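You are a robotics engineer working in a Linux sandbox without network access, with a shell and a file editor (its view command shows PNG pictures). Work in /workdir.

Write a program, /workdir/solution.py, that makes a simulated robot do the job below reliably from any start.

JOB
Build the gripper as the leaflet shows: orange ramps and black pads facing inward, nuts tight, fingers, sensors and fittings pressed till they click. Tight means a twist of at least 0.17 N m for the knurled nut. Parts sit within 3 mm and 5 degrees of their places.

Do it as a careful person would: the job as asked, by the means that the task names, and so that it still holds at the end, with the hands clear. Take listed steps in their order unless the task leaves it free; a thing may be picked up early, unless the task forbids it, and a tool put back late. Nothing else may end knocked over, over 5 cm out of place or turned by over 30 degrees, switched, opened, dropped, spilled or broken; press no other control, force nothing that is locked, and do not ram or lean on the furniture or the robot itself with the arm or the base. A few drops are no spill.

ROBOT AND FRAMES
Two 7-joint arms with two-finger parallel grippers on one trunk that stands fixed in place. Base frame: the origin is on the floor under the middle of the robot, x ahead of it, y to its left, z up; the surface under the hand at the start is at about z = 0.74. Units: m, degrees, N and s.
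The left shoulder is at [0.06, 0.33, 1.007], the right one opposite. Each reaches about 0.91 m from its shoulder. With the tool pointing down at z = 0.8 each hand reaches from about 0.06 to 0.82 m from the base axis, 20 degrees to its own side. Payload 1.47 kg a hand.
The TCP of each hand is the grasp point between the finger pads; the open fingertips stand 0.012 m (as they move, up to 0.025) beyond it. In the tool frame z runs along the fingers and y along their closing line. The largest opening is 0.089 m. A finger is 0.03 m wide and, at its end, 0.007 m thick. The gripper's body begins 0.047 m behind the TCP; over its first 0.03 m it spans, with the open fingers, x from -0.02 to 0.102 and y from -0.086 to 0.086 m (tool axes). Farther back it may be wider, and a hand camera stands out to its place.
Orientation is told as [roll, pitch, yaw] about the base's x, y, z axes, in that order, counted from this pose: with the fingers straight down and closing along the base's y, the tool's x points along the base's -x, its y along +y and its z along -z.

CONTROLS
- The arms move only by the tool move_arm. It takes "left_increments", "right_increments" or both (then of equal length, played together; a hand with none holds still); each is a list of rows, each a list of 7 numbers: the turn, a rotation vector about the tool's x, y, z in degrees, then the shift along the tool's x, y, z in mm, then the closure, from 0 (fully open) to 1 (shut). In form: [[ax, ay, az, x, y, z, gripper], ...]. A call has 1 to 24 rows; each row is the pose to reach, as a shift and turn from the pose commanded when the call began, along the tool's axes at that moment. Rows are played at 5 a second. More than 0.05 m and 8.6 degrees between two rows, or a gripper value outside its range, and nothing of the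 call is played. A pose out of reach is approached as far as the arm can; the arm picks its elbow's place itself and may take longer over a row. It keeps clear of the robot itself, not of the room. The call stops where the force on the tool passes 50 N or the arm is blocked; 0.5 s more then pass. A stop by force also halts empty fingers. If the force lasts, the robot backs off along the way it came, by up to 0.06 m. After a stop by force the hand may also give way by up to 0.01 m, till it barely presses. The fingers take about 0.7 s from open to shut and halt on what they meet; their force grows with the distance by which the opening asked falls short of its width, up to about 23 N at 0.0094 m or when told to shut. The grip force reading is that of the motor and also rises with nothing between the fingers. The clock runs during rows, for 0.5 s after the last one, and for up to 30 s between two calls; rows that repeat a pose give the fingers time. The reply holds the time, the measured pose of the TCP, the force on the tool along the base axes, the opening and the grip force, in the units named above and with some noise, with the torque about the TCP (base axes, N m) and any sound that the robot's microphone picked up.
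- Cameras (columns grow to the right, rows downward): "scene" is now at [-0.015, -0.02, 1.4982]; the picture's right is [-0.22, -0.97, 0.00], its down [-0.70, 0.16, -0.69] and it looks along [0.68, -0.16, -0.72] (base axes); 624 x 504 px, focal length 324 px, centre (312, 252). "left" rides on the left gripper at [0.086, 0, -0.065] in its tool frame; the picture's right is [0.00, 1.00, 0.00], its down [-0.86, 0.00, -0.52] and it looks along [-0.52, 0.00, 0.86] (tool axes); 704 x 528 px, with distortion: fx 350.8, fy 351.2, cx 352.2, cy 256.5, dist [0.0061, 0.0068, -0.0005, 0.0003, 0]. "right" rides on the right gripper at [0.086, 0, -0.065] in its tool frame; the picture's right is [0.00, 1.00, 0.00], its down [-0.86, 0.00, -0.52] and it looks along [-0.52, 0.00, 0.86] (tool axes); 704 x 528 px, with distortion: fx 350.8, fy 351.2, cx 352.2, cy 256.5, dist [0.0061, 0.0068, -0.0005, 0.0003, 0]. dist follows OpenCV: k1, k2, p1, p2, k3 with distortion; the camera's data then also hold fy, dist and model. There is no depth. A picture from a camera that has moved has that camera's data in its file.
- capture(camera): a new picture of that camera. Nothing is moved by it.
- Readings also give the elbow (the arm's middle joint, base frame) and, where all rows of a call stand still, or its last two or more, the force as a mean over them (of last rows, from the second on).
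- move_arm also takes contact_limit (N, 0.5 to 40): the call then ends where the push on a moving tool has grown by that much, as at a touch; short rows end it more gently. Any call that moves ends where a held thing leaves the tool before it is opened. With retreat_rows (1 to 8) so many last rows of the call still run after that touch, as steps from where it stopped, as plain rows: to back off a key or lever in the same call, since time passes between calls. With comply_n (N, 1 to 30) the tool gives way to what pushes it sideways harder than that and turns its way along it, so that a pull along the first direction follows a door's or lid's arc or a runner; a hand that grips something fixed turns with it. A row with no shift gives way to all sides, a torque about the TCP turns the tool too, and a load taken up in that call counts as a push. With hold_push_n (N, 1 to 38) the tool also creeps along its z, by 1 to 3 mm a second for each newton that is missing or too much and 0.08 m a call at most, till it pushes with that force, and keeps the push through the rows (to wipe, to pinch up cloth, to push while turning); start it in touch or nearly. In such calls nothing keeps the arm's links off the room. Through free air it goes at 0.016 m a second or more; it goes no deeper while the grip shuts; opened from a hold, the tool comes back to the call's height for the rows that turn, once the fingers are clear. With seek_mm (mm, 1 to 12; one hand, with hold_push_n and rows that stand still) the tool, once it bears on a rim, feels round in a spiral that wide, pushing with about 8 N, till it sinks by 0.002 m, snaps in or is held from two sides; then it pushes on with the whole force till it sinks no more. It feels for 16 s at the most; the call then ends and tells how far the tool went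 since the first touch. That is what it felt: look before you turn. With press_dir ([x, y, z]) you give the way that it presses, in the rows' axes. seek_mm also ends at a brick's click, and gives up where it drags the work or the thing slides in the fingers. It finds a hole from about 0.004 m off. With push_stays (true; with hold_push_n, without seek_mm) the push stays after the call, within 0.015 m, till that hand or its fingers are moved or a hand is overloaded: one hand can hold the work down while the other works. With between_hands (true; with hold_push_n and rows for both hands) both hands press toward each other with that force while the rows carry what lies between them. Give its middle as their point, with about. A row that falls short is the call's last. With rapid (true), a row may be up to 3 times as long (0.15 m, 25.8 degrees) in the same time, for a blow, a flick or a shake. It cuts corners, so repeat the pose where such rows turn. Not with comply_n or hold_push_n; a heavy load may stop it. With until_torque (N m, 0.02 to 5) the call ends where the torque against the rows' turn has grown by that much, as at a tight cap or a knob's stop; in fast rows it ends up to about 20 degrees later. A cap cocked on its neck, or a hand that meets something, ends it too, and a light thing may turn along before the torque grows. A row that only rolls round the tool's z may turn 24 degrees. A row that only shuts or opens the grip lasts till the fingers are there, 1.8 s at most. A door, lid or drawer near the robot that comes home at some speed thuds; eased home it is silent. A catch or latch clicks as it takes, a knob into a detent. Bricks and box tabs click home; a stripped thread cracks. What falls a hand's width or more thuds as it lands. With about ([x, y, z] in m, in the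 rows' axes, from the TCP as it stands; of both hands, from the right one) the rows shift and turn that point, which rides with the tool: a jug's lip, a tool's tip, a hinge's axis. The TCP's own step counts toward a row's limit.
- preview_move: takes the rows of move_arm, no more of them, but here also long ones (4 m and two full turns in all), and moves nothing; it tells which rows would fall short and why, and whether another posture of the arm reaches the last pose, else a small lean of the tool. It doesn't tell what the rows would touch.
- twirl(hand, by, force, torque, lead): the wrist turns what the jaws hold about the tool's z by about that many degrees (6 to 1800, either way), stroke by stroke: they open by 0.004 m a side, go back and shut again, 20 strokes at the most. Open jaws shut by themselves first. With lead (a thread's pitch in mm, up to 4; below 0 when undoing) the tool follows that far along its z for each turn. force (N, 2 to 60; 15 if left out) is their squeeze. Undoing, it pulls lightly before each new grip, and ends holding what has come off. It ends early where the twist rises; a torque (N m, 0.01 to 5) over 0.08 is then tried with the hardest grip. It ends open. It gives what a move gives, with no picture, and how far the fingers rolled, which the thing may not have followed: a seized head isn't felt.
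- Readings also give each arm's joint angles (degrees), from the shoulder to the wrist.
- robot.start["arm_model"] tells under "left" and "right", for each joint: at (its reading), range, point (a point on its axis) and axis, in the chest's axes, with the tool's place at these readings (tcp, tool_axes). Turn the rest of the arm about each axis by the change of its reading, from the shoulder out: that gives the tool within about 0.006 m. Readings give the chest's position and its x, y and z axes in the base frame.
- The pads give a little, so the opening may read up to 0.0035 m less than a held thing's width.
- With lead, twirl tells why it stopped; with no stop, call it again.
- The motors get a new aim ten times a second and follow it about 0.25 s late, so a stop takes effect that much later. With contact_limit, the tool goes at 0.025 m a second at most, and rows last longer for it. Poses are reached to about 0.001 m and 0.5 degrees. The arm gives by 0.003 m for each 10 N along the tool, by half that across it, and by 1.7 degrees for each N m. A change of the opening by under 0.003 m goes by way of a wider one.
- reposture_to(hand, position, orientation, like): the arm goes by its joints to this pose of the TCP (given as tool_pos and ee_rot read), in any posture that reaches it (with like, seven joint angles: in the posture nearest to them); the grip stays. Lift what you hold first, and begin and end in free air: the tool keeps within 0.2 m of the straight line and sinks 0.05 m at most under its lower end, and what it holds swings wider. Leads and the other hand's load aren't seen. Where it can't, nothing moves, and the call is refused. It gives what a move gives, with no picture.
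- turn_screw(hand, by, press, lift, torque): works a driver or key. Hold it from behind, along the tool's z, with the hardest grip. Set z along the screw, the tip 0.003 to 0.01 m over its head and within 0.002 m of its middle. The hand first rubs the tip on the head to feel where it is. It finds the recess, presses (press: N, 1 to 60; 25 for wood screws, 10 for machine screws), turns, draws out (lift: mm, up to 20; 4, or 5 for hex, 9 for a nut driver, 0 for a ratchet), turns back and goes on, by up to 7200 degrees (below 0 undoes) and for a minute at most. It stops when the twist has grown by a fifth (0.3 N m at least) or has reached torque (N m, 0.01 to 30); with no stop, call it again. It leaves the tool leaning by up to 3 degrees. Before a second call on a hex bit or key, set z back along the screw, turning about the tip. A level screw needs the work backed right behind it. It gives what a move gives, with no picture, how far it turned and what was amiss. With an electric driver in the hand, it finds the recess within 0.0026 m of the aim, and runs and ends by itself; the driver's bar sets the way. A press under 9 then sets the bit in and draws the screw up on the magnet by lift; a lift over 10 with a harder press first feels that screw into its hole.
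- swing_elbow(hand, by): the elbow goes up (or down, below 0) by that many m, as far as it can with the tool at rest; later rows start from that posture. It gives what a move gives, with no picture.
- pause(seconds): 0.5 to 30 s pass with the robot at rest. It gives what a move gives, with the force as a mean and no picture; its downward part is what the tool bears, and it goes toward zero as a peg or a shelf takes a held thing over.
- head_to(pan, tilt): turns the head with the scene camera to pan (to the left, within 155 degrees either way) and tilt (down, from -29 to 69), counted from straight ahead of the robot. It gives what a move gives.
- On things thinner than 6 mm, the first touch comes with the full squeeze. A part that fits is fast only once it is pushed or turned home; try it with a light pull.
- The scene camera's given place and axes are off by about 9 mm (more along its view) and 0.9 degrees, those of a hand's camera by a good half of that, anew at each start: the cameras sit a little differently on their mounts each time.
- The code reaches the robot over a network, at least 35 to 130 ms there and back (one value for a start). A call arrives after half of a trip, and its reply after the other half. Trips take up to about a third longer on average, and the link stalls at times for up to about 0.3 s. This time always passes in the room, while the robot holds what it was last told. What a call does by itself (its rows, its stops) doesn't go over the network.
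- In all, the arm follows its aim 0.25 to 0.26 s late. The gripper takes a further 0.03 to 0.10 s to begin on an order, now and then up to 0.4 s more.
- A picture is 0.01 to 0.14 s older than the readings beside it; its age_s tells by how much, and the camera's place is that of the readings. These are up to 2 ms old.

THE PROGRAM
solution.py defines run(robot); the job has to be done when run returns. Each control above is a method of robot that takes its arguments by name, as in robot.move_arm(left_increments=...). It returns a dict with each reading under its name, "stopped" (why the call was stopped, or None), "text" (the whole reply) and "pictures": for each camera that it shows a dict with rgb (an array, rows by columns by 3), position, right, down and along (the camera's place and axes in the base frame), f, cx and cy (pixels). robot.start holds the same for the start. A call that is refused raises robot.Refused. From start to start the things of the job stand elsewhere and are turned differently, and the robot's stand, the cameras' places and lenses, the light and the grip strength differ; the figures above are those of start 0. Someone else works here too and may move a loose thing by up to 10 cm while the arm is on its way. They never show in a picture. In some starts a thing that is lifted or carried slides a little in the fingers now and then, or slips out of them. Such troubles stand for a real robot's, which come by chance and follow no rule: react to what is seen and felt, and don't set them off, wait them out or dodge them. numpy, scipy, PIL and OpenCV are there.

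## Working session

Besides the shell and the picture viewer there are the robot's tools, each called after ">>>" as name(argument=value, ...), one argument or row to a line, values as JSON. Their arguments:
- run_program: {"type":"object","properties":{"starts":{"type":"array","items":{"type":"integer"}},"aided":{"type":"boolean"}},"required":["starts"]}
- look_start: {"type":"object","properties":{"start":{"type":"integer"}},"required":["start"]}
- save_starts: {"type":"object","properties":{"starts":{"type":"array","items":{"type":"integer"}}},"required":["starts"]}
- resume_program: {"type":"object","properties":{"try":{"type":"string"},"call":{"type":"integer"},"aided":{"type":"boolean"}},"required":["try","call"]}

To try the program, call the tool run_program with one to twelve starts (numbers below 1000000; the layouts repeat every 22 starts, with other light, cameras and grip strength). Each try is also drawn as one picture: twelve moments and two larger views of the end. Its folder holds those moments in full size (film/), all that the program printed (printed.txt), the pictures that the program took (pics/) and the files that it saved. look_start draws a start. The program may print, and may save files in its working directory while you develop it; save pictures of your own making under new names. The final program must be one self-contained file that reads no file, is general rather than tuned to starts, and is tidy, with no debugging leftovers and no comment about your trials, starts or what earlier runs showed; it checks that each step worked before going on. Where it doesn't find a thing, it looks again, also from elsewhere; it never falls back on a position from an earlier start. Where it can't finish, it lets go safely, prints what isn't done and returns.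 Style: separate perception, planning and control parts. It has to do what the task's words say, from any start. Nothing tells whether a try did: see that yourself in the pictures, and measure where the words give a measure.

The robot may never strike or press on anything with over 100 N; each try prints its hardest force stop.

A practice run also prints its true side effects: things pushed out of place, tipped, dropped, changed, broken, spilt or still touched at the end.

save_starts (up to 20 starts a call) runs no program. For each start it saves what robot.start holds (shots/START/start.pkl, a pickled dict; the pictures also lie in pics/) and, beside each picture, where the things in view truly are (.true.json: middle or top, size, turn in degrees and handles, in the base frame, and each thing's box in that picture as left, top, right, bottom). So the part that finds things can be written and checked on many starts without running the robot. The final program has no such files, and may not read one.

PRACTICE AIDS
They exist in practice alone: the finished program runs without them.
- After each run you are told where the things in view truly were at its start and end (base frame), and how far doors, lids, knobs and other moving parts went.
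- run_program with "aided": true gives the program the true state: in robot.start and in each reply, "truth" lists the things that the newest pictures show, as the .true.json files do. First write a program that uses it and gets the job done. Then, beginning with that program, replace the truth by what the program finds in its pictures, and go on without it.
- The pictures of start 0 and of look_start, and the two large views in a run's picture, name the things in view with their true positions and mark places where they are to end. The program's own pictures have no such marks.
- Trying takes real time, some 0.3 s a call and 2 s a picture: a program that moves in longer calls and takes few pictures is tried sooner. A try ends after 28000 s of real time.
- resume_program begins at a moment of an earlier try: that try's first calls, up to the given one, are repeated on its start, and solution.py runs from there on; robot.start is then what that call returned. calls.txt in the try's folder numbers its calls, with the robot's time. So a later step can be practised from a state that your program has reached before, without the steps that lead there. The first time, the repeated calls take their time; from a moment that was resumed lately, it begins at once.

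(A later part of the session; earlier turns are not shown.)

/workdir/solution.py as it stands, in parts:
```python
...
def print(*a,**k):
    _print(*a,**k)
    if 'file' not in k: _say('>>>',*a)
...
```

```bash
cd /workdir && cat src/d_vision.py src/e_body.py
```

```text
# ======================================================================================================================
# Perception: pictures and edge fitting
# ======================================================================================================================


@dataclass(eq=False)
class Mount:
    """Where a hand camera sits, in the tool's frame, and how it sees the table's colour."""
    seat: np.ndarray
    table_tint: np.ndarray = None
    table_brightness: float = 0.0


def stated_pose(picture):
    axes = Rotation.from_matrix(np.array([picture[key] for key in ("right", "down", "along")]).T).as_matrix()
    return frame(1000 * np.asarray(picture["position"]), axes)


class View:
    """A hand camera's picture, with the pose and the opening of that hand."""

    def __init__(self, picture, mount, tool, opening):
        self.rgb, self.mount, self.tool = picture["rgb"], mount, tool
        self.hand = hand_shape(round(opening))
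        self.focal = np.array([picture["f"], picture.get("fy", picture["f"])])
        self.centre = np.array([picture["cx"], picture["cy"]])
        self.distortion = np.asarray(picture.get("dist", np.zeros(5)), float)
        self.size = np.array(self.rgb.shape[1::-1])
        self.tones = cv2.GaussianBlur(self.rgb.astype(np.float32), (0, 0), 0.7)
        self.open_sight = np.ones(self.rgb.shape[:2], np.uint8)
        for solid in self.hand.solids[:6]:
            self.paint(self.open_sight, solid.points, inverse(mount.seat), 0)
        self.open_sight = cv2.erode(self.open_sight, np.ones((5, 5), np.uint8)) > 0

    @property
    def pose(self):
        return self.tool @ self.mount.seat

    @property
    def eye(self):
        return self.pose[:3, 3]

    def paint(self, canvas, points, relative, value, corner=(0, 0)):
        """Fills the silhouette of a solid's points; `relative` is its pose in the camera's axes."""
        pixels = (self.pixels(carry(relative, points)) - corner) * 16
        cv2.fillConvexPoly(canvas, cv2.convexHull(pixels.round().astype(np.int32)), value, cv2.LINE_8, 4)

    def shows(self, pixels, border=3):
        """Which pixels lie in the picture and aren't covered by the hand's own fingers."""
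        columns, rows = pixels[..., 0], pixels[..., 1]
        inside = (columns > border) & (rows > border) & (columns < self.size[0] - 1 - border) & (rows < self.size[1] - 1 - border)
        return inside & sample(self.open_sight, pixels)

    def sees(self, points):
        local = carry(inverse(self.pose), points)
        return (local[:, 2] > 20) & self.shows(self.pixels(local))

    def pixels(self, points):
        """Projects points that are given in the camera's axes."""
        x, y = (np.clip(points[:, i] / np.maximum(points[:, 2], 1.0), -3, 3) for i in (0, 1))
        k1, k2, p1, p2, k3 = self.distortion
        r = np.minimum(x * x + y * y, 2.5)
        radial = 1 + r * (k1 + r * (k2 + r * k3))
        bent = np.c_[x * radial + 2 * p1 * x * y + p2 * (r + 2 * x * x), y * radial + 2 * p2 * x * y + p1 * (r + 2 * y * y)]
        return bent * self.focal + self.centre

    def project(self, points):
        return self.pixels(carry(inverse(self.pose), np.reshape(points, (-1, 3))))

    def rays(self, pixels):
        matrix = np.array([[self.focal[0], 0, self.centre[0]], [0, self.focal[1], self.centre[1]], [0, 0, 1]])
        flat = cv2.undistortPoints(np.asarray(pixels, float).reshape(-1, 1, 2), matrix, self.distortion).reshape(-1, 2)
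        return np.c_[flat, np.ones(len(flat))] @ self.pose[:3, :3].T

    def on_level(self, pixels, z):
        """The points at height z that these pixels show."""
        eye, rays = self.eye, self.rays(pixels)
        return eye + rays * ((z - eye[2]) / np.minimum(rays[:, 2], -0.05))[:, None]


def sample(image, pixels):
    """The image's values at the nearest pixels."""
    columns, rows = (np.clip(np.rint(pixels[..., i]).astype(int), 0, image.shape[1 - i] - 1) for i in (0, 1))
    return image[rows, columns]


@dataclass
class Outline:
    """The visible edge samples of a shape in one view."""
    points: np.ndarray
    pixels: np.ndarray
    normals: np.ndarray
    signs: np.ndarray


def outline(view, shape, relative, blockers=()):
    """`relative` is the shape's pose in the camera's axes; blockers are (shape, pose in the base frame)."""
    samples = shape.edges(inverse(relative)[:3, 3])
    local = carry(relative, samples[:, :3])
    pixels = view.pixels(local)
    tangents = view.pixels(carry(relative, samples[:, :3] + samples[:, 3:6])) - pixels
    keep = view.shows(pixels) & (local[:, 2] > 20)
    keep &= np.linalg.norm(tangents, axis=1) * local[:, 2] > 0.25 * view.focal[0]
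    for blocker, pose in blockers:
        into = inverse(pose) @ view.pose
        keep[keep] = ~blocker.hides(carry(into, local[keep]), into[:3, 3], -0.5)
    samples, pixels, normals = samples[keep], pixels[keep], unit(tangents[keep])[:, ::-1] * (1, -1)
    toward_bright = view.pixels(carry(relative, samples[:, :3] + samples[:, 6:])) - pixels
    return Outline(samples[:, :3], pixels, normals, np.sign((toward_bright * normals).sum(axis=1).round(4)))


def find_edges(view, line, reach):
    """For each sample, the offset along its normal of the likeliest edge within reach (px), and its strength."""
    if not len(line.pixels):
        return np.zeros(0), np.zeros(0)
    steps = np.arange(-np.ceil(reach) - 1.5, np.ceil(reach) + 1.6, 0.5)
    across = line.pixels[:, None] + steps[:, None] * line.normals[:, None]
    along = line.normals[:, None, ::-1] * (1, -1)
    profile = sum(cv2.remap(view.tones, (across + k * along).astype(np.float32), None, cv2.INTER_CUBIC,
                            borderMode=cv2.BORDER_REPLICATE) for k in (-1, 0, 1)) / 3
    slope = profile[:, 2:] - profile[:, :-2]
    grey = slope.mean(axis=2)
    power = np.sqrt(grey ** 2 + 4 * ((slope - grey[..., None]) ** 2).sum(axis=2))
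    power = np.where(line.signs[:, None] * grey < 0, 0, power)
    level = profile.mean(axis=(1, 2))[:, None] + 25
    before, here, after = power[:, :-2], power[:, 1:-1], power[:, 2:]
    offsets = steps[2:-2] + 0.25 * (after - before) / np.maximum(2 * here - before - after, 1e-3)
    strength = np.where((here >= before) & (here > after), here / level, 0)
    appeal = np.sqrt(strength) * np.exp(-0.5 * (np.clip(offsets, -50, 50) / reach) ** 2)
    rows, best = np.arange(len(here)), appeal.argmax(axis=1)
    strength = strength[rows, best]
    return np.where(strength > 0, offsets[rows, best], 0), strength


def trust(strength):
    return np.clip((strength - 0.015) / 0.06, 0, 1)


def fit_edges(shape, views, relative, spread, blockers=(), reaches=(4, 3, 2, 1.5, 1.2)):
    """Finds the parameters x for which the shape, at relative(x, view), lies on the pictures' edges.

    `spread` tells how far each parameter may be from zero. Returns x, its covariance and the share of the
    visible edges that was found.
    """
    spread = np.asarray(spread, float)
    x, support, normal = np.zeros(len(spread)), 0.0, np.diag(spread ** -2.0)
    for reach in reaches:
        slopes, misses, weights = [], [], []
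        for view in views:
            line = outline(view, shape, relative(x, view), blockers)
            offsets, strength = find_edges(view, line, reach)
            moved = [view.pixels(carry(relative(x + 0.01 * e, view), line.points)) - line.pixels for e in np.eye(len(x))]
            slopes.append(100 * (np.array(moved) * line.normals).sum(axis=2).T)
            misses.append(offsets)
            weights.append(trust(strength))
        slopes, misses, weights = np.vstack(slopes), np.concatenate(misses), np.concatenate(weights)
        if not len(misses):
            break
        step = np.zeros(len(x))
        for scale in reach * np.array([1.0, 0.6, 0.4, 0.3, 0.3]):
            robust = weights / (1 + ((misses - slopes @ step) / scale) ** 2) / 1.5
            normal = slopes.T @ (robust[:, None] * slopes) + np.diag(spread ** -2.0)
            step = np.linalg.solve(normal, slopes.T @ (robust * misses) - x / spread ** 2)
        x = x + step
        support = float(np.mean(weights * (np.abs(misses - slopes @ step) < 1.0)))
    return x, np.linalg.inv(normal), support



def edge_support(shape, pose, views, blockers=()):
    """The share of the shape's visible edges that the pictures show at this pose."""
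    found = [np.zeros(0)]
    for view in views:
        offsets, strength = find_edges(view, outline(view, shape, inverse(view.pose) @ pose, blockers), 1.5)
        found.append(trust(strength) * (np.abs(offsets) < 1.2))
    found = np.concatenate(found)
    return found.sum() / max(len(found), 20)


# ======================================================================================================================
# Perception: the body and the cameras
# ======================================================================================================================


def rim_template(yaw, cell):
    """The body from above: bright rims on black, without its mean."""
    fine, reach = 4, int(100 / cell)
    picture, area = (np.zeros((fine * (2 * reach + 1),) * 2, np.float32) for _ in range(2))

    def plan(points):
        return np.rint(fine * ((points @ turn(Z, yaw).T)[:, 1::-1] / cell + reach + 0.5) - 0.5).astype(np.int32)

    for solid in BODY.solids[2:4]:
        cv2.fillConvexPoly(area, cv2.convexHull(plan(solid.points)), 1)
    for solid in BODY.solids[4:]:
        if solid.points[:, 2].max() < BAR_LEVEL:
            hull = cv2.convexHull(plan(solid.points))
            filled = cv2.fillConvexPoly(np.zeros_like(area), hull, 1)
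            picture += filled * cv2.polylines(np.zeros_like(area), [hull], True, 1, int(5.5 * fine / cell))
    picture, area = (cv2.resize(image, None, fx=1 / fine, fy=1 / fine, interpolation=cv2.INTER_AREA) for image in (picture, area))
    return cv2.GaussianBlur(picture, (0, 0), 1.0), (area > 0.5).astype(np.float32)


def upright_step(step):
    """A step of x, y, z and yaw as one of all six."""
    return np.r_[step[:3], 0, 0, step[3]]


def find_body(view, table, near=None, cell=2.0):
    """Searches one picture for the rims of the body. Returns its pose and the share of the rims' edges found there."""
    if near is None:
        xs, ys, yaws = np.arange(250, 1000, cell), np.arange(-550, 550, cell), range(0, 360, 5)
    else:
        xs, ys, yaws = *(near[i, 3] + np.arange(-124, 124, cell) for i in (0, 1)), [bearing(near[:, 0])]
    grid = np.stack([*np.meshgrid(xs, ys, indexing="ij"), np.full((len(xs), len(ys)), table + 54)], axis=-1)
    pixels = view.project(grid).reshape(len(xs), len(ys), 2)
    grey = np.log(cv2.remap(view.tones.mean(axis=2), pixels.astype(np.float32), None, cv2.INTER_LINEAR) + 12)
    ridges = np.where(view.shows(pixels), grey - cv2.GaussianBlur(grey, (0, 0), 3), 0).astype(np.float32)
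    guesses = []
    for yaw in yaws:
        picture, area = rim_template(yaw, cell)
        kernel = (picture - cv2.GaussianBlur(picture, (0, 0), 3)) * area
        energy = cv2.filter2D(ridges ** 2, -1, area) + 0.01 * area.sum()
        match = cv2.filter2D(ridges, -1, kernel) / np.sqrt(energy * (kernel ** 2).sum())
        i, j = np.unravel_index(match.argmax(), match.shape)
        guesses.append((match[i, j], xs[i], ys[j], yaw))
    fits = []
    for (_, x, y, yaw), flip in itertools.product(sorted(guesses, reverse=True)[:3], (0, 180) if near is None else (0,)):
        guess = frame((x, y, table), turn(Z, yaw + flip))
        step, _, support = fit_edges(BODY, [view], lambda p, v: inverse(v.pose) @ nudged(guess, upright_step(p)),
                                     (5, 5, 8, 3), reaches=(5, 4, 3, 3, 2, 1.5, 1.2))
        pose = nudged(guess, upright_step(step))
        fits.append((support * len(outline(view, BODY, inverse(view.pose) @ pose).pixels) / len(BODY.samples), pose))
    support, pose = max(fits, key=lambda fit: fit[0])
    return pose, support


def calibrate(views, body):
    """Finds the body's pose and the cameras' true seats together, from pictures of the body all round.

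    Returns the body's pose, and for each mount how many of its pictures agree with the result.
    """
    mounts = list(dict.fromkeys(view.mount for view in views))
    spread = np.r_[20, 20, 10, 3, np.tile((4, 4, 8, 1, 1, 1), len(mounts))]
    sightings = [(view, *find_body(view, body[2, 3], near=body)) for view in views]
    sightings = [(view, inverse(view.pose) @ pose) for view, pose, support in sightings if support > 0.4]

    def seat(x, mount):
        at = 4 + 6 * mounts.index(mount)
        return mount.seat @ nudged(np.eye(4), x[at:at + 6])

    def relative(x, view):
        return inverse(view.tool @ seat(x, view.mount)) @ nudged(body, upright_step(x))

    def misses(x):
        points = BODY.samples[::12, :3]
        return np.concatenate([(view.pixels(carry(relative(x, view), points)) - view.pixels(carry(seen, points))).ravel()
                               for view, seen in sightings] + [x / spread])

    rough = least_squares(misses, np.zeros(len(spread)), loss="soft_l1").x
    fine = rough + fit_edges(BODY, views, lambda x, view: relative(rough + x, view), spread, reaches=(3, 2, 1.5, 1.2, 1.2))[0]
    body = nudged(body, upright_step(fine))
    for mount in mounts:
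        mount.seat = seat(fine, mount)
    agreeing = [view.mount for view in views if edge_support(BODY, body, [view]) > 0.5]
    return body, {mount: agreeing.count(mount) for mount in mounts}
```

```bash
cd /workdir && cat src/f_parts.py
```

```text
# ======================================================================================================================
# Perception: the loose parts
# ======================================================================================================================

UNKNOWN, TABLE, GREY, DARK, RED, ORANGE, YELLOW, GREEN, BLUE = range(9)
HUES = {RED: (-18, 30), ORANGE: (-48, -18), YELLOW: (-105, -48), GREEN: (-180, -105), BLUE: (90, 165)}
REACH_PX = 48
NEUTRAL_TINT = np.array([0.13, 0.08])

# How well each pixel label speaks for a surface of a model. The flanks of steel mirror the table.
REWARDS = {colour: np.array([0] + [rewards.get(label, -0.8) for label in range(1, 9)], np.float32) for colour, rewards in {
    "steel": {GREY: 1, TABLE: 0, DARK: -0.3}, "white": {GREY: 1, DARK: -0.5}, "black": {DARK: 2, GREY: -0.2},
    "red": {RED: 1, ORANGE: 0.5, DARK: 0}, "orange": {ORANGE: 3, RED: 2, YELLOW: 0.5, GREY: -0.2, TABLE: -0.5},
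    "yellow": {YELLOW: 1, DARK: 0}, "brass": {YELLOW: 1, DARK: 0, GREY: 0}, "green": {GREEN: 1, YELLOW: 0, DARK: 0},
    "blue": {BLUE: 1, DARK: 0}}.items()}
MAIN_LABEL = {PISTON: YELLOW, BUSH: YELLOW, JAW: GREY, NUT: GREY, FINGER: GREY, BAR: BLUE, BLUE_FITTING: BLUE,
              RED_FITTING: RED, SENSOR: GREEN}


@dataclass(eq=False)
class Part:
    kind: Kind
    pose: np.ndarray

    @property
    def middle(self):
        return carry(self.pose, self.kind.shape.middle)

    @property
    def thing(self):
        return self.kind.shape, self.pose


CELL = 2.5


def table_grid(body, cell=CELL):
    """Points of the table top round the body, in rows of equal x."""
    xs, ys = body[0, 3] + np.arange(-330, 330, cell), body[1, 3] + np.arange(-460, 460, cell)
    return np.stack([*np.meshgrid(xs, ys, indexing="ij"), np.full((len(xs), len(ys)), body[2, 3])], axis=-1)


def log_colours(tones):
    """The tint (red and blue against green) and the brightness, both as logarithms."""
    logs = np.log(tones + 6)
    return logs[..., [0, 2]] - logs[..., 1:2], logs.max(axis=-1)


def table_colour(views, body):
    """The commonest tint of the table round the body in one camera's pictures, and its brightness."""
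    points = table_grid(body, 6.0).reshape(-1, 3)
    points = points[(np.abs(points - body[:3, 3]) < (190, 250, 1)).all(axis=1)]
    tints, brightness = log_colours(np.vstack([sample(view.tones, view.project(points[view.sees(points)])) for view in views]))
    tint = np.median(tints, axis=0)
    for width in (0.1, 0.05, 0.03):
        alike = np.linalg.norm(tints - tint, axis=1) < width
        tint = np.median(tints[alike], axis=0)
    return tint, np.median(brightness[alike])


def label_pixels(view):
    tint, brightness = log_colours(view.tones)
    tint, brightness = tint - view.mount.table_tint, brightness - view.mount.table_brightness
    strength, hue = np.linalg.norm(tint, axis=-1), np.degrees(np.arctan2(tint[..., 1], tint[..., 0]))
    labels = np.where(tint @ NEUTRAL_TINT > 0.4 * NEUTRAL_TINT @ NEUTRAL_TINT, GREY, TABLE).astype(np.uint8)
    labels[brightness < np.where(labels == GREY, -1.15, -1.3)] = DARK
    for label, (low, high) in HUES.items():
        labels[(hue >= low) & (hue < high) & (strength > (0.3 if label in (RED, ORANGE) else 0.22))] = label
    labels[~view.open_sight] = UNKNOWN
    return labels


class Evidence:
    """The labelled pixels of some pictures, less those that known things explain."""

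    def __init__(self, views, known=()):
        self.labels, self.known = {view: label_pixels(view) for view in views}, []
        for thing in known:
            self.explain(*thing)

    def explain(self, shape, pose):
        self.known.append((shape, pose))
        for view, labels in self.labels.items():
            relative = inverse(view.pose) @ pose
            for colour in {solid.colour for solid in shape.solids}:
                area = np.zeros_like(labels)
                for solid in shape.solids:
                    if solid.colour == colour and carry(relative, solid.points)[:, 2].min() > 5:
                        view.paint(area, solid.points, relative, 1)
                expected = REWARDS[colour] > 0
                expected[[TABLE, GREY, DARK]] = True
                labels[(area > 0) & expected[labels]] = UNKNOWN
                expected[TABLE] = False
                labels[(cv2.dilate(area, np.ones((5, 5), np.uint8)) > 0) & expected[labels]] = UNKNOWN

    def confine(self, ground):
        """Drops the grey of whatever lies beyond the table's free top: floor, leaflets, other furniture."""
        for view, labels in self.labels.items():
            pixels = np.mgrid[1.5:view.size[1]:4, 1.5:view.size[0]:4][::-1].reshape(2, -1).T
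            beyond = ~ground.holds(view.on_level(pixels, ground.z), 2).reshape(-(-view.size[1] // 4), -1)
            beyond = cv2.resize(beyond.astype(np.uint8), tuple(view.size), interpolation=cv2.INTER_NEAREST) > 0
            labels[beyond & (labels <= DARK)] = UNKNOWN

    def votes(self, points):
        """For each point, how many pictures show each label there."""
        flat = points.reshape(-1, 3)
        counts = np.zeros((len(flat), 9), np.float32)
        for view, labels in self.labels.items():
            seen = np.flatnonzero(view.sees(flat))
            counts[seen, sample(labels, view.project(flat[seen]))] += 1
        return counts.reshape(*points.shape[:-1], 9)

    def best_views(self, point, count=7):
        shown = [view for view, labels in self.labels.items()
                 if view.sees(point[None])[0] and sample(labels, view.project(point))[0] != UNKNOWN]
        return sorted(shown, key=lambda view: np.linalg.norm(view.eye - point))[:count]

    def match(self, kind, pose, views, shifts=np.zeros((1, 3))):
        """For each shift of the part: its silhouettes' reward in mm², and how well they fit (1 at best)."""
        reward, spill, area = np.zeros((3, len(shifts)))
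        middle = carry(pose, kind.shape.middle)
        colours = sorted({solid.colour for solid in kind.shape.solids} | {"white"})
        rewards = np.concatenate([REWARDS[colour] for colour in colours])
        for view in views:
            relative = inverse(view.pose) @ pose
            local = carry(relative, kind.shape.points)
            if local[:, 2].min() < 20:
                continue
            pixels, scale = view.pixels(local), carry(relative, kind.shape.middle)[2] / view.focal[0]
            corner, rim = np.floor(pixels.min(axis=0)).astype(int) - 12, 2 * int(min(3 / scale, 8) + 1.5) + 1
            canvas = np.zeros(np.ceil(pixels.max(axis=0) - corner + 12).astype(int)[::-1], np.uint8)
            for solid in kind.shape.far_to_near(inverse(relative)[:3, 3]):
                view.paint(canvas, solid.points, relative, 2 + colours.index(solid.colour), corner)
                if solid.colour == "steel":
                    heights = solid.points @ pose[2, :3]
                    view.paint(canvas, solid.points[heights > heights.max() - 1.9], relative, 2 + colours.index("white"), corner)
            inner, outer = (cv2.dilate(canvas, np.ones((size, size), np.uint8)) > 0 for size in (3, rim))
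            canvas[outer & ~inner] = 1
            stride = 1 + int(np.sqrt(canvas.size / 2500))
            rows, columns = np.nonzero(canvas[::stride, ::stride])
            left, top = corner - REACH_PX
            patch = cv2.warpAffine(self.labels[view], np.array([[1.0, 0, -left], [0, 1, -top]]),
                                   tuple(np.array(canvas.shape[::-1]) + 2 * REACH_PX), flags=cv2.INTER_NEAREST)
            moves = np.clip(np.rint(view.project(middle + shifts) - view.project(middle)).astype(int) + REACH_PX, 0, 2 * REACH_PX)
            labels = patch.ravel()[(moves @ (1, patch.shape[1]))[:, None] + stride * (rows * patch.shape[1] + columns)]
            cases = labels + 9 * canvas[rows * stride, columns * stride] + 64 * np.arange(len(shifts))[:, None]
            areas = np.bincount(cases.ravel(), minlength=64 * len(shifts)).reshape(-1, 64) * (scale * stride) ** 2
            inside = areas[:, 18:18 + len(rewards)]
            reward += inside @ rewards
            area += inside @ ((rewards != 0) + 0.25 * (rewards == 0) * (np.arange(len(rewards)) % 9 != UNKNOWN))
            spill += areas[:, 9 + MAIN_LABEL[kind]]
        return reward - 0.5 * spill, (reward - 1.5 * spill) / np.maximum(area, 100)

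    def shows_ramp(self, pose, views):
        """Whether the orange ramp is seen where a jaw at this pose has it; None if that place is out of sight."""
        *others, ramp = JAW.shape.solids
        points = (ramp.points + ramp.points.mean(axis=0)) / 2
        labels = [np.zeros(0, int)]
        for view in views:
            eye = carry(inverse(pose), view.eye)
            shown = carry(pose, points[np.all([np.isinf(solid.entry(points, eye - points, -0.3)) for solid in others], axis=0)])
            labels.append(sample(self.labels[view], view.project(shown[view.sees(shown)])))
        labels = np.concatenate(labels)
        labels = labels[labels != UNKNOWN]
        return np.isin(labels, (ORANGE, RED)).mean() > 0.35 if len(labels) >= 4 else None


class Ground:
    """A map of the table round the body: where its top is, and the leaflets that lean at the back."""

    def __init__(self, evidence, body):
        self.grid, self.z = table_grid(body), body[2, 3]
        votes = evidence.votes(self.grid)
        green = (votes[..., TABLE] > 0.3 * votes[..., 1:].sum(axis=-1)).astype(np.uint8)
        green = cv2.morphologyEx(green, cv2.MORPH_OPEN, np.ones((3, 3), np.uint8))
        _, regions, stats, _ = cv2.connectedComponentsWithStats(green, connectivity=4)
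        green = (regions == 1 + stats[1:, cv2.CC_STAT_AREA].argmax()).astype(np.uint8)
        top = cv2.fillConvexPoly(np.zeros_like(green), cv2.convexHull(cv2.findNonZero(green)), 1)
        self.bare, columns = green > 0, top.mean(axis=0) > 0.3
        behind = (self.grid[..., 0] > body[0, 3] + 100) & columns & (green == 0)
        behind = cv2.morphologyEx(behind.astype(np.uint8), cv2.MORPH_OPEN, np.ones((21, 21), np.uint8))
        count, regions, stats, _ = cv2.connectedComponentsWithStats(behind, connectivity=4)
        self.leaflets = []
        for number in range(1, count):
            region = regions == number
            front = int(np.percentile(region.argmax(axis=0)[region.any(axis=0)], 30))
            foot = self.grid[min(front + 6, len(top) - 1), region[min(front + 6, len(top) - 1)]]
            if len(foot) and stats[number, cv2.CC_STAT_TOP] + stats[number, cv2.CC_STAT_HEIGHT] == len(top):
                self.leaflets.append(leaflet_shape(self.grid[front, 0, 0] - CELL, foot[:, 1].min(), foot[:, 1].max(), self.z))
                top[front:] &= ~region[front:]
        self.inset = cv2.distanceTransform(np.pad(top, 1), cv2.DIST_L2, 3)[1:-1, 1:-1] * CELL

    def cells(self, points):
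        """The column and row of the map at each point."""
        return (points - self.grid[0, 0])[..., 1::-1] / CELL

    def holds(self, points, margin=0.0):
        """Which points lie over the table's top, at least so far from its edge."""
        return sample(self.inset, self.cells(points)) > max(margin, CELL)

    def clutter(self, evidence, things):
        """Points of whatever else stands on the table: places through which no picture shows its top."""
        points, found = self.grid[self.holds(self.grid, 14)], [np.zeros((0, 3))]
        for height in (4, 9, 14, 20, 28, 36, 44, 52, 60):
            votes = evidence.votes(points + height * Z)
            solid = votes[:, TABLE + 1:].sum(axis=1)
            points = points[(solid >= 2) & (votes[:, TABLE] < 0.15 * solid)]
            found.append(points + height * Z)
        found = np.vstack(found)
        return found[np.min([shape.distance(carry(inverse(pose), found)) for shape, pose in things], axis=0) > 3]


def refined(kind, pose, views, blockers=(), loose=False):
    """The pose fitted to the pictures' edges: along the table, or, if loose, in all six ways."""
    middle = carry(pose, kind.shape.middle)
    about, rest = frame(middle), frame(-middle) @ pose
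    spread = (4, 4, 4, 8, 8, 8) if loose else (3, 3, 0.01, 0.01, 0.01, 10)
    step = fit_edges(kind.shape, views, lambda x, view: inverse(view.pose) @ nudged(about, x) @ rest, spread, blockers)[0]
    return nudged(about, step) @ rest


SURE, LIKELY, CLOSE_UP = 0.7, 0.55, 0.6


def likeness(evidence, kind, pose, views):
    """How well the pictures show this part, by colours and edges; about 1 at best."""
    score = (min(evidence.match(kind, pose, views)[1][0], 1.0) + edge_support(kind.shape, pose, views, evidence.known)) / 2
    return score + ({True: 0.05, None: -0.05, False: -0.2}[evidence.shows_ramp(pose, views)] if kind is JAW else 0)


def guesses(kind, spot, upright):
    """Rough poses of a part whose middle is over a spot of the table."""
    if kind is BAR:
        rests = [frame(lift * Z, turn(Y, tilt)) @ kind.rests[0] for lift, tilt in ((0, 0), (14, 0), (9, 30), (9, -30))]
        return [frame(spot, turn(Z, yaw)) @ rest for rest in rests for yaw in range(0, 180, 5)] if upright else []
    rests = kind.rests[:1] if upright else kind.rests[1:]
    return [frame(spot, turn(Z, yaw)) @ rest for rest in rests
            for yaw in (range(0, 360, 15) if abs(rest[2, 2]) < 0.9 else range(0, 360 // kind.symmetry, 15) if kind.symmetry else (0,))]


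def identify(evidence, spot, kinds, upright, leeway=8.0):
    """The part that best explains the pictures near a spot of the table, with how well it does."""
    views = evidence.best_views(spot + 8 * Z)
    steps = np.linspace(-leeway, leeway, 9)
    shifts = np.array([(x, y, 0) for x in steps for y in steps])
    found = []
    for kind in kinds if views else ():
        ranked = []
        for pose in guesses(kind, spot, upright):
            rewards = evidence.match(kind, pose, views[:4], shifts)[0]
            ranked.append((rewards.max(), shifted(pose, shifts[rewards.argmax()])))
        for reward, pose in sorted(ranked, key=lambda entry: -entry[0])[:3]:
            if reward > 0:
                for _ in range(3 if kind is BAR else 1):
                    pose = refined(kind, pose, views, evidence.known, loose=kind is BAR)
                if kind is BAR and carry(pose, kind.shape.points)[:, 2].max() < spot[2] + 8.5:
                    pose = settled(kind, pose, spot[2])
                found.append((likeness(evidence, kind, pose, views) - (0 if upright else 0.05), Part(kind, pose)))
    return max(found, key=lambda entry: entry[0], default=(0.0, None))


def colour_spots(evidence, points):
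    """Places in a piece of the table's grid where the pictures agree on a part's colour, with the kinds that may be there."""
    spots = []
    for height in (4, 9, 15):
        votes = evidence.votes(points + height * Z)
        seen = votes[..., 1:].sum(axis=-1)
        for label, share in [(label, 0.75) for label in set(MAIN_LABEL.values())] + [(GREY, 0.5)]:
            agreed = (votes[..., label] >= 2) & (votes[..., label] > share * seen)
            _, _, stats, centres = cv2.connectedComponentsWithStats(agreed.astype(np.uint8))
            for area, (column, row) in zip(stats[1:, cv2.CC_STAT_AREA] * CELL ** 2, centres[1:]):
                kinds = [kind for kind in KINDS if MAIN_LABEL[kind] == label and
                         (2500 < area < 9000 if kind is BAR else 50 < area < 2500)]
                if kinds:
                    spots.append((kinds != [BAR], -share, -area, points[0, 0] + CELL * np.array([row, column, 0]), kinds))
    distinct = []
    for *_, spot, kinds in sorted(spots, key=lambda entry: entry[:3]):
        if not any(np.linalg.norm(spot - other) < 7 and kinds == same for other, same in distinct):
            distinct.append((spot, kinds))
    return distinct


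def find_parts(evidence, ground, wanted):
    """The loose parts that the pictures show on the table; `wanted` lists a kind for each part that is sought."""
    wanted, found, doubtful = list(wanted), [], []

    def taken(point):
        return any(part.kind.shape.distance(carry(inverse(part.pose), point)) < 3 for part in found)

    def accept(part):
        found.append(part)
        wanted.remove(part.kind)
        evidence.explain(*part.thing)

    for upright in (True, False):
        for spot, kinds in colour_spots(evidence, ground.grid) if wanted else ():
            if set(kinds) & set(wanted) and ground.holds(spot) and not taken(spot + 9 * Z):
                score, part = identify(evidence, spot, [kind for kind in kinds if kind in wanted], upright)
                if score > SURE:
                    accept(part)
                elif score > LIKELY:
                    doubtful.append((score, part))
    for _, part in sorted(doubtful, key=lambda entry: -entry[0]):
        if part.kind in wanted and not taken(part.middle):
            accept(part)
    return found


@dataclass(eq=False)
class Bench:
    """What is known of the workplace."""
    body: np.ndarray
    ground: Ground = None
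    clutter: np.ndarray = field(default_factory=lambda: np.zeros((0, 3)))
    loose: list = field(default_factory=list)
    filled: list = field(default_factory=list)

    @property
    def assembly(self):
        return [(BODY, self.body)] + [(seat.kind.shape, self.body @ seat.pose) for seat in self.filled]

    def things(self, without=None):
        return self.assembly + [part.thing for part in self.loose if part is not without]

    def unfitted(self):
        """A kind for each part that isn't in its seat yet."""
        return [kind for kind in KINDS for _ in range(kind.count - sum(seat.kind is kind for seat in self.filled))]

    def map(self, views):
        """Finds the table, the loose parts and the clutter anew."""
        for mount in {view.mount for view in views}:
            mount.table_tint, mount.table_brightness = table_colour([view for view in views if view.mount is mount], self.body)
        evidence = Evidence(views, self.assembly)
        self.ground = Ground(evidence, self.body)
        evidence.confine(self.ground)
        self.loose = find_parts(evidence, self.ground, self.unfitted())
        self.clutter = self.ground.clutter(evidence, evidence.known)


def locate(view, part, bench):
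    """The pose at which a close view shows a loose part, near where it was last; None if it isn't there."""
    evidence, kind = Evidence([view], bench.things(without=part)), part.kind
    pose = refined(kind, part.pose, [view], evidence.known)
    if likeness(evidence, kind, pose, [view]) > CLOSE_UP:
        return pose
    steps = np.linspace(-12, 12, 13)
    shifts = np.array([(x, y, 0) for x in steps for y in steps])
    poses = []
    for yaw in (0, -4, 4, -10, 10):
        pose = frame(part.middle, turn(Z, yaw)) @ frame(-part.middle) @ part.pose
        poses.append(refined(kind, shifted(pose, shifts[evidence.match(kind, pose, [view], shifts)[0].argmax()]), [view], evidence.known))
    score, pose = max(((likeness(evidence, kind, pose, [view]), pose) for pose in poses), key=lambda entry: entry[0])
    return pose if score > CLOSE_UP else None


def pose_in_hand(view, kind, held):
    """The pose of a held part in the tool's frame, which may have slid along the pads, and the share of its edges found."""
    middle = carry(held, kind.shape.middle)

    def slid(x):
        return nudged(frame(middle), np.r_[x[0], x[3], x[1], 0, x[2], 0]) @ frame(-middle) @ held

    def fit(guess):
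        step, _, support = fit_edges(kind.shape, [view], lambda x, _: inverse(view.mount.seat) @ slid(guess + x), (2, 2, 4, 0.3))
        return slid(guess + step), support

    pose, support = fit(np.zeros(4))
    if support > 0.7:
        return pose, support
    others = [fit(np.array([x, z, pitch, 0.0])) for x, z, pitch in itertools.product((-4, 0, 4), (-3, 0, 3, 6), (-12, 0, 12))]
    return max([(pose, support + 0.05)] + others, key=lambda entry: entry[1])


def shows_seated(views, seat, bench):
    """Whether the pictures show a part in this seat."""
    pose, others = bench.body @ seat.pose, [thing for thing, other in zip(bench.assembly, [None] + bench.filled) if other is not seat]
    return edge_support(seat.kind.shape, pose, views, others) > 0.1
```

```bash
cd /workdir && cat runs/020_start12/calls.txt | sed -n 60,80p | cut -c1-400; ls runs/020_start12 runs/020_start12/pics | head -30
```

```text
60 110.3 s capture
61 115.1 s move_arm
62 115.2 s capture
63 116.9 s move_arm
64 121.3 s move_arm
65 123.9 s move_arm
66 124.0 s capture
67 125.7 s move_arm
68 127.2 s move_arm
69 128.6 s move_arm
70 130.6 s move_arm
71 132.2 s move_arm
72 132.3 s capture
73 132.6 s preview_move
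74 135.8 s move_arm
75 135.8 s capture
76 140.4 s move_arm
77 144.8 s move_arm
78 146.4 s move_arm
79 151.1 s move_arm
80 153.9 s reposture_to
runs/020_start12:
calls.txt
film
film.png
log.pkl
pics
printed.txt
solution.py
trace.txt

runs/020_start12/pics:
000_left.json
000_left.png
000_right.json
000_right.png
000_scene.json
000_scene.png
001_left.json
001_left.png
002_right.json
002_right.png
008_right.json
008_right.png
010_right.json
010_right.png
013_right.json
013_right.png
015_right.json
015_right.png
018_right.json
```

```bash
cd /workdir && cat dev/x2.py | head -40; cat > /tmp/probe.py <<'EOF'
import numpy as np
def run(robot):
    print(robot.start["text"])
EOF
cp solution.py /tmp/solution_keep.py; cp /tmp/probe.py solution.py
```

```text
def run(robot):
    s=Lab(robot);L,R=s.L,s.R
    R.set_opening(36);s.go(R,shifted(R.aim,Z*60))
    def tr(n):
        T=robot.capture(camera='right').get('truth') or []
        print('   ',[(t['name'],t['centre'],t['yaw'],t['tilt']) for t in T if n in t['name']])
    def steps(G,h):
        s.lower(R,G,h)
        for i in range(12):
            R.play([shifted(R.aim,-Z*1.5)]*3);s.say(R,f'  step',h)
            if 'heard' in s.rig.readings['text'] or R.reading('ft_force')[2]>32: break
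        R.play([shifted(R.aim,-Z*1.5)]*3);s.say(R,f'  more',h)
        R.play([shifted(R.aim,Z*(R.reading('ft_force')[2]*.3))]*3);s.say(R,f'  eased',h)
        for i in range(2):
            R.play([shifted(R.aim,Z*1.5)]*3);s.say(R,f'  pull',h)
        R.play([shifted(R.aim,-Z*3)]*3);s.say(R,f'  back',h)
    h=s.pick(R,RED_FITTING,(501,-255),0,180)
    G=s.hover(R,'red fitting',h);steps(G,h);s.release(R,16);tr('red air')
    h=s.pick(R,SENSOR,(689,-302),153,0)
    G=s.hover(R,'right sensor',h,flip=180);steps(G,h);s.release(R,14);tr('sensor')
    h=s.pick(R,FINGER,np.array((742,-332))-np.array([.97,.24]),14,180)
    G=s.hover(R,'right finger',h);steps(G,h);s.release(R,22);tr('finger')
```

>>> resume_program(
  try="020_start12",
  call=76,
  aided=true,
)

```text
start 12: the program ran to its end; ended at 140 s after 0 calls; force stops 0; side effects: gr jaw0 is still touched; picture: runs/021_start12/film.png
truly, at the start (base frame, m): brass piston middle [0.633, -0.063, 0.752], turned 0.0 degrees; guide bar middle [0.478, 0.044, 0.757], turned -88.0 degrees; sliding jaw middle [0.522, -0.105, 0.758], turned -24.0 degrees; spacer bush middle [0.708, 0.272, 0.748], turned -139.0 degrees; sliding jaw middle [0.485, 0.185, 0.758], turned 55.0 degrees; spacer bush middle [0.67, 0.181, 0.748], turned 109.0 degrees; gripper finger middle [0.621, 0.199, 0.766], turned 10.0 degrees; knurled nut middle [0.431, 0.201, 0.748], turned -172.0 degrees; jaw sensor middle [0.555, 0.086, 0.754], turned -111.0 degrees; blue air fitting middle [0.772, 0.119, 0.753], turned 107.0 degrees; gripper finger middle [0.724, 0.181, 0.766], turned -90.0 degrees; knurled nut middle [0.715, 0.068, 0.748], turned 128.0 degrees; jaw sensor middle [0.734, -0.046, 0.754], turned 90.0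 degrees; red air fitting middle [0.576, -0.065, 0.753], turned 119.0 degrees
truly, at the end (base frame, m): brass piston middle [0.63, 0.06, 0.804], turned 30.0 degrees; guide bar middle [0.478, 0.044, 0.757], turned -88.0 degrees; sliding jaw middle [0.522, -0.105, 0.758], turned -24.0 degrees; spacer bush middle [0.708, 0.272, 0.748], turned -139.0 degrees; sliding jaw middle [0.63, 0.088, 0.81], turned 90.0 degrees; spacer bush middle [0.67, 0.181, 0.748], turned 109.0 degrees; gripper finger middle [0.621, 0.199, 0.766], turned 10.0 degrees; knurled nut middle [0.431, 0.201, 0.748], turned -172.0 degrees; jaw sensor middle [0.555, 0.086, 0.754], turned -111.0 degrees; blue air fitting middle [0.772, 0.119, 0.753], turned 107.0 degrees; gripper finger middle [0.724, 0.181, 0.766], turned -90.0 degrees; knurled nut middle [0.715, 0.068, 0.748], turned 128.0 degrees; red air fitting middle [0.576, -0.065, 0.753], turned 119.0 degrees; yellow fuse plug middle [0.55, -0.31, 0.753], turned -90.0 degrees; retaining bar middle [0.485, -0.56, 0.761], turned -90.0 degrees; blue relay middle [0.62, -0.31, 0.76], turned -90.0 degrees
time: 140.4
left_tool_pos: [0.5247, -0.1071, 0.7773]
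left_ee_rot: [0.2, 0.1, 155.0]
left_ft_force: [-0.1, 0.4, -0.3]
left_mean force: [0.07, 0.07, 0.03]
left_moment: [-0.01, 0.01, -0.01]
left_grip_width: 0.0225
left_grip_force: 0.0
left_joint angles: [18.6, 51.2, 34.2, 81.9, -31.5, 56.4, 35.4]
left_elbow: [0.2949, 0.22, 1.1565]
right_tool_pos: [0.4501, -0.5599, 0.9802]
right_ee_rot: [0.0, -0.1, -169.9]
right_ft_force: [1.0, -0.5, 0.5]
right_mean force: [-0.13, 0.17, 0.22]
right_moment: [-0.02, 0.01, -0.05]
right_grip_width: 0.0886
right_grip_force: 0.0
right_joint angles: [-125.2, 21.9, 103.1, 117.9, -22.9, 69.0, -22.5]
right_elbow: [0.046, -0.4395, 1.2825]
left joints allow a turn about the tool's z of: [220.0, -180.0]
chest position: [0.0, 0.0, 1.0069]
chest axes: [[1.0, 0.0, 0.0], [0.0, 1.0, 0.0], [0.0, 0.0, 1.0]]
head pan, tilt: [17.7, 52.6]
```

```bash
cd /workdir && cat > solution.py <<'EOF'
import numpy as np
def run(robot):
    r=robot.start
    print(r["text"][:900]); print('STOPPED',r["stopped"])
    for i in range(2):
        r=robot.move_arm(left_increments=[[0,0,0,0,0,0,1]]*4)
        print(r["left_tool_pos"],r["left_ft_force"],r["stopped"])
    r=robot.move_arm(left_increments=[[0,0,0,0,0,-20,0.75]]*8)
    print(r["left_tool_pos"],r["left_ft_force"],r["stopped"])
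EOF
```

```text
(no output)
```

>>> resume_program(
  try="020_start12",
  call=68,
  aided=true,
)

```text
start 12: the program ran to its end; ended at 132 s after 3 calls; force stops 0; side effects: none; picture: runs/022_start12/film.png
truly, at the start (base frame, m): brass piston middle [0.633, -0.063, 0.752], turned 0.0 degrees; guide bar middle [0.478, 0.044, 0.757], turned -88.0 degrees; sliding jaw middle [0.522, -0.105, 0.758], turned -24.0 degrees; spacer bush middle [0.708, 0.272, 0.748], turned -139.0 degrees; sliding jaw middle [0.485, 0.185, 0.758], turned 55.0 degrees; spacer bush middle [0.67, 0.181, 0.748], turned 109.0 degrees; gripper finger middle [0.621, 0.199, 0.766], turned 10.0 degrees; knurled nut middle [0.431, 0.201, 0.748], turned -172.0 degrees; jaw sensor middle [0.555, 0.086, 0.754], turned -111.0 degrees; blue air fitting middle [0.772, 0.119, 0.753], turned 107.0 degrees; gripper finger middle [0.724, 0.181, 0.766], turned -90.0 degrees; knurled nut middle [0.715, 0.068, 0.748], turned 128.0 degrees; jaw sensor middle [0.734, -0.046, 0.754], turned 90.0 degrees; red air fitting middle [0.576, -0.065, 0.753], turned 119.0 degrees
truly, at the end (base frame, m): brass piston middle [0.63, 0.06, 0.804], turned 30.0 degrees; guide bar middle [0.478, 0.044, 0.757], turned -88.0 degrees; sliding jaw middle [0.522, -0.105, 0.758], turned -24.0 degrees; spacer bush middle [0.708, 0.272, 0.748], turned -139.0 degrees; sliding jaw middle [0.63, 0.089, 0.81], turned 90.0 degrees; spacer bush middle [0.67, 0.181, 0.748], turned 109.0 degrees; gripper finger middle [0.621, 0.199, 0.766], turned 10.0 degrees; knurled nut middle [0.431, 0.201, 0.748], turned -172.0 degrees; jaw sensor middle [0.555, 0.086, 0.754], turned -111.0 degrees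; blue air fitting middle [0.772, 0.119, 0.753], turned 107.0 degrees; gripper finger middle [0.724, 0.181, 0.766], turned -90.0 degrees; knurled nut middle [0.715, 0.068, 0.748], turned 128.0 degrees; red air fitting middle [0.576, -0.065, 0.753], turned 119.0 degrees; retaining bar middle [0.485, -0.56, 0.761], turned -90.0 degrees; gripper leaflet middle [0.908, 0.048, 0.873], turned -89.0 degrees; brown fuse plug middle [0.485, -0.37, 0.753], turned -90.0 degrees
time: 127.2
left_tool_pos: [0.6299, 0.0911, 0.8359]
left_ee_rot: [-0.1, 0.0, 90.0]
left_ft_force: [-0.1, 0.4, -1.1]
left_moment: [0.0, 0.01, 0.01]
left_grip_width: 0.0119
left_grip_force: 28.0
left_joint angles: [-12.0, 47.2, 48.0, 86.3, -37.6, 63.5, -46.1]
left_elbow: [0.3011, 0.3428, 1.1798]
right_tool_pos: [0.4501, -0.5599, 0.9802]
right_ee_rot: [0.0, -0.1, -169.9]
right_ft_force: [-0.6, 0.3, 0.4]
right_moment: [0.04, -0.02, 0.02]
right_grip_width: 0.0886
right_grip_force: 0.1
right_joint angles: [-125.2, 21.8, 103.1, 117.9, -22.9, 69.0, -22.6]
right_elbow: [0.0464, -0.4382, 1.2818]
left joints allow a turn about the tool's z of: [140.0, -270.0]
chest position: [0.0, 0.0, 1.0069]
chest axes: [[1.0, 0.0, 0.0], [0.0, 1.0, 0.0], [0.0, 0.0, 1.0]]
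head pan, tilt: [17.7, 52.6]
stopped in row 5 (left hand): the force on the tool changed by as much as was asked; the commanded pose now lies on
STOPPED stopped in row 5 (left hand): the force on the tool changed by as much as was asked; the commanded pose now lies on the row's line, as far along as the tool got
[0.6301, 0.0911, 0.8361] [0.3, -1.2, -1.0] None
[0.6301, 0.0911, 0.8361] [0.1, -0.6, -0.5] None
[0.6299, 0.0904, 0.8579] [-1.0, 0.3, 0.4] None
```

>>> resume_program(
  try="020_start12",
  call=69,
  aided=true,
)

```text
start 12: the program ran to its end; ended at 134 s after 3 calls; force stops 0; side effects: none; picture: runs/023_start12/film.png
truly, at the start (base frame, m): brass piston middle [0.633, -0.063, 0.752], turned 0.0 degrees; guide bar middle [0.478, 0.044, 0.757], turned -88.0 degrees; sliding jaw middle [0.522, -0.105, 0.758], turned -24.0 degrees; spacer bush middle [0.708, 0.272, 0.748], turned -139.0 degrees; sliding jaw middle [0.485, 0.185, 0.758], turned 55.0 degrees; spacer bush middle [0.67, 0.181, 0.748], turned 109.0 degrees; gripper finger middle [0.621, 0.199, 0.766], turned 10.0 degrees; knurled nut middle [0.431, 0.201, 0.748], turned -172.0 degrees; jaw sensor middle [0.555, 0.086, 0.754], turned -111.0 degrees; blue air fitting middle [0.772, 0.119, 0.753], turned 107.0 degrees; gripper finger middle [0.724, 0.181, 0.766], turned -90.0 degrees; knurled nut middle [0.715, 0.068, 0.748], turned 128.0 degrees; jaw sensor middle [0.734, -0.046, 0.754], turned 90.0 degrees; red air fitting middle [0.576, -0.065, 0.753], turned 119.0 degrees
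truly, at the end (base frame, m): brass piston middle [0.63, 0.06, 0.804], turned 30.0 degrees; guide bar middle [0.478, 0.044, 0.757], turned -88.0 degrees; sliding jaw middle [0.522, -0.105, 0.758], turned -24.0 degrees; spacer bush middle [0.708, 0.272, 0.748], turned -139.0 degrees; sliding jaw middle [0.63, 0.088, 0.81], turned 90.0 degrees; spacer bush middle [0.67, 0.181, 0.748], turned 109.0 degrees; gripper finger middle [0.621, 0.199, 0.766], turned 10.0 degrees; knurled nut middle [0.431, 0.201, 0.748], turned -172.0 degrees; jaw sensor middle [0.555, 0.086, 0.754], turned -111.0 degrees; blue air fitting middle [0.772, 0.119, 0.753], turned 107.0 degrees; gripper finger middle [0.724, 0.181, 0.766], turned -90.0 degrees; knurled nut middle [0.715, 0.068, 0.748], turned 128.0 degrees; retaining bar middle [0.485, -0.56, 0.761], turned -90.0 degrees; gripper leaflet middle [0.908, 0.048, 0.873], turned -89.0 degrees; brown fuse plug middle [0.485, -0.37, 0.753], turned -90.0 degrees; red fuse plug middle [0.55, -0.37, 0.753], turned -90.0 degrees
time: 128.6
left_tool_pos: [0.6303, 0.0911, 0.8333]
left_ee_rot: [0.0, 0.0, 90.0]
left_ft_force: [-3.9, 2.6, 5.9]
left_mean force: [-3.85, 2.24, 6.32]
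left_moment: [0.04, 0.16, 0.01]
left_grip_width: 0.0121
left_grip_force: 27.9
left_joint angles: [-11.8, 47.5, 47.8, 86.1, -37.7, 63.4, -46.1]
left_elbow: [0.3049, 0.341, 1.1785]
right_tool_pos: [0.4499, -0.5599, 0.9804]
right_ee_rot: [0.0, -0.1, -169.9]
right_ft_force: [1.0, -0.5, 0.5]
right_mean force: [-0.13, 0.17, 0.22]
right_moment: [-0.02, 0.01, -0.05]
right_grip_width: 0.0886
right_grip_force: 0.0
right_joint angles: [-125.2, 21.8, 103.1, 117.9, -22.9, 69.0, -22.5]
right_elbow: [0.046, -0.4395, 1.2825]
left joints allow a turn about the tool's z of: [140.0, -270.0]
chest position: [-0.0002, 0.0, 1.0069]
chest axes: [[1.0, 0.0, 0.0002], [0.0, 1.0, 0.0], [-0.0002, 0.0, 1.0]]
head pan, tilt: [17.7, 52.6]
STOPPED None
[0.6303, 0.0911, 0.8333] [-3.9, 2.8, 6.4] None
[0.6303, 0.0911, 0.8333] [-4.4, 2.7, 6.1] None
[0.6293, 0.0914, 0.8477] [0.6, -0.4, -0.9] None
```

```bash
cd /workdir && cat > solution.py <<'EOF'
import numpy as np
def run(robot):
    def mv(z,g,n=4,**k):
        r=robot.move_arm(left_increments=[[0,0,0,0,0,-z,g]]*n,**k)
        print(z,g,r["left_tool_pos"],r["left_ft_force"],r.get("left_mean force"),r["left_grip_width"],r["stopped"])
    mv(0,.755);mv(0,.755);mv(1,.755);mv(1,.755);mv(1,.755);mv(1,.755);mv(2,.755);mv(2,.755);mv(10,.755);mv(10,.755);mv(0,.755);mv(-10,.755);mv(0,.755);mv(-1,.755);mv(-1,.755);mv(1,.755);mv(1,.755)
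EOF
```

```text
(no output)
```

>>> resume_program(
  try="020_start12",
  call=69,
  aided=true,
)

```text
start 12: the program ran to its end; ended at 153 s after 17 calls; force stops 0; side effects: none; picture: runs/024_start12/film.png
truly, at the start (base frame, m): brass piston middle [0.633, -0.063, 0.752], turned 0.0 degrees; guide bar middle [0.478, 0.044, 0.757], turned -88.0 degrees; sliding jaw middle [0.522, -0.105, 0.758], turned -24.0 degrees; spacer bush middle [0.708, 0.272, 0.748], turned -139.0 degrees; sliding jaw middle [0.485, 0.185, 0.758], turned 55.0 degrees; spacer bush middle [0.67, 0.181, 0.748], turned 109.0 degrees; gripper finger middle [0.621, 0.199, 0.766], turned 10.0 degrees; knurled nut middle [0.431, 0.201, 0.748], turned -172.0 degrees; jaw sensor middle [0.555, 0.086, 0.754], turned -111.0 degrees; blue air fitting middle [0.772, 0.119, 0.753], turned 107.0 degrees; gripper finger middle [0.724, 0.181, 0.766], turned -90.0 degrees; knurled nut middle [0.715, 0.068, 0.748], turned 128.0 degrees; jaw sensor middle [0.734, -0.046, 0.754], turned 90.0 degrees; red air fitting middle [0.576, -0.065, 0.753], turned 119.0 degrees
truly, at the end (base frame, m): brass piston middle [0.63, 0.06, 0.804], turned 30.0 degrees; guide bar middle [0.478, 0.044, 0.757], turned -88.0 degrees; sliding jaw middle [0.522, -0.105, 0.758], turned -24.0 degrees; spacer bush middle [0.708, 0.272, 0.748], turned -139.0 degrees; sliding jaw middle [0.63, 0.088, 0.81], turned 90.0 degrees; spacer bush middle [0.67, 0.181, 0.748], turned 109.0 degrees; gripper finger middle [0.621, 0.199, 0.766], turned 10.0 degrees; knurled nut middle [0.431, 0.201, 0.748], turned -172.0 degrees; jaw sensor middle [0.555, 0.086, 0.754], turned -111.0 degrees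; blue air fitting middle [0.772, 0.119, 0.753], turned 107.0 degrees; gripper finger middle [0.724, 0.181, 0.766], turned -90.0 degrees; knurled nut middle [0.715, 0.068, 0.748], turned 128.0 degrees; retaining bar middle [0.485, -0.56, 0.761], turned -90.0 degrees; gripper leaflet middle [0.908, 0.048, 0.873], turned -89.0 degrees; brown fuse plug middle [0.485, -0.37, 0.753], turned -90.0 degrees; red fuse plug middle [0.55, -0.37, 0.753], turned -90.0 degrees
0 0.755 [0.6302, 0.0911, 0.8334] [-0.1, 0.7, 0.2] [-0.07, -0.15, -0.13] 0.021 None
0 0.755 [0.6303, 0.0911, 0.8334] [0.3, -0.5, -0.1] [-0.1, 0.09, 0.13] 0.021 None
1 0.755 [0.6304, 0.0913, 0.8295] [0.2, 0.2, -0.5] [-0.16, 0.12, 0.13] 0.021 None
1 0.755 [0.6304, 0.0913, 0.8296] [0.3, 0.1, 0.4] [-0.24, 0.18, 0.12] 0.021 None
1 0.755 [0.6305, 0.0914, 0.8315] [-1.1, 0.2, 0.3] [-0.06, -0.02, 0.1] 0.021 None
1 0.755 [0.6294, 0.0911, 0.8324] [0.8, 0.3, 0.4] [-0.15, -0.26, 0.04] 0.021 None
2 0.755 [0.6305, 0.0915, 0.8346] [0.2, -0.1, -0.4] [-0.14, 0.13, -0.17] 0.021 None
2 0.755 [0.6306, 0.0908, 0.8371] [0.7, 0.3, -0.4] [-0.09, -0.05, -0.13] 0.021 None
10 0.755 [0.6305, 0.0912, 0.8462] [0.3, 0.7, 0.3] [0.15, -0.08, 0.26] 0.021 None
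10 0.755 [0.6316, 0.0906, 0.8568] [-0.3, 0.0, -0.3] [0.03, -0.12, 0.11] 0.021 None
0 0.755 [0.6315, 0.0906, 0.8568] [0.9, 0.2, -0.1] [0.16, 0.25, 0.07] 0.021 None
-10 0.755 [0.6312, 0.09, 0.8472] [0.5, -0.1, 0.7] [0.28, -0.21, -0.09] 0.021 None
0 0.755 [0.6312, 0.09, 0.8473] [0.0, 0.9, -0.1] [-0.02, 0.02, -0.09] 0.021 None
-1 0.755 [0.6312, 0.0901, 0.846] [0.3, 0.0, 0.0] [-0.2, -0.03, 0.19] 0.021 None
-1 0.755 [0.6309, 0.0912, 0.8438] [-0.6, 0.9, -0.5] [0.25, 0.05, -0.05] 0.021 None
1 0.755 [0.6309, 0.0912, 0.845] [0.3, -0.1, -0.6] [0.02, -0.33, 0.04] 0.021 None
1 0.755 [0.6309, 0.0909, 0.8459] [-0.1, 0.1, -0.2] [0.2, -0.13, -0.28] 0.021 None
```

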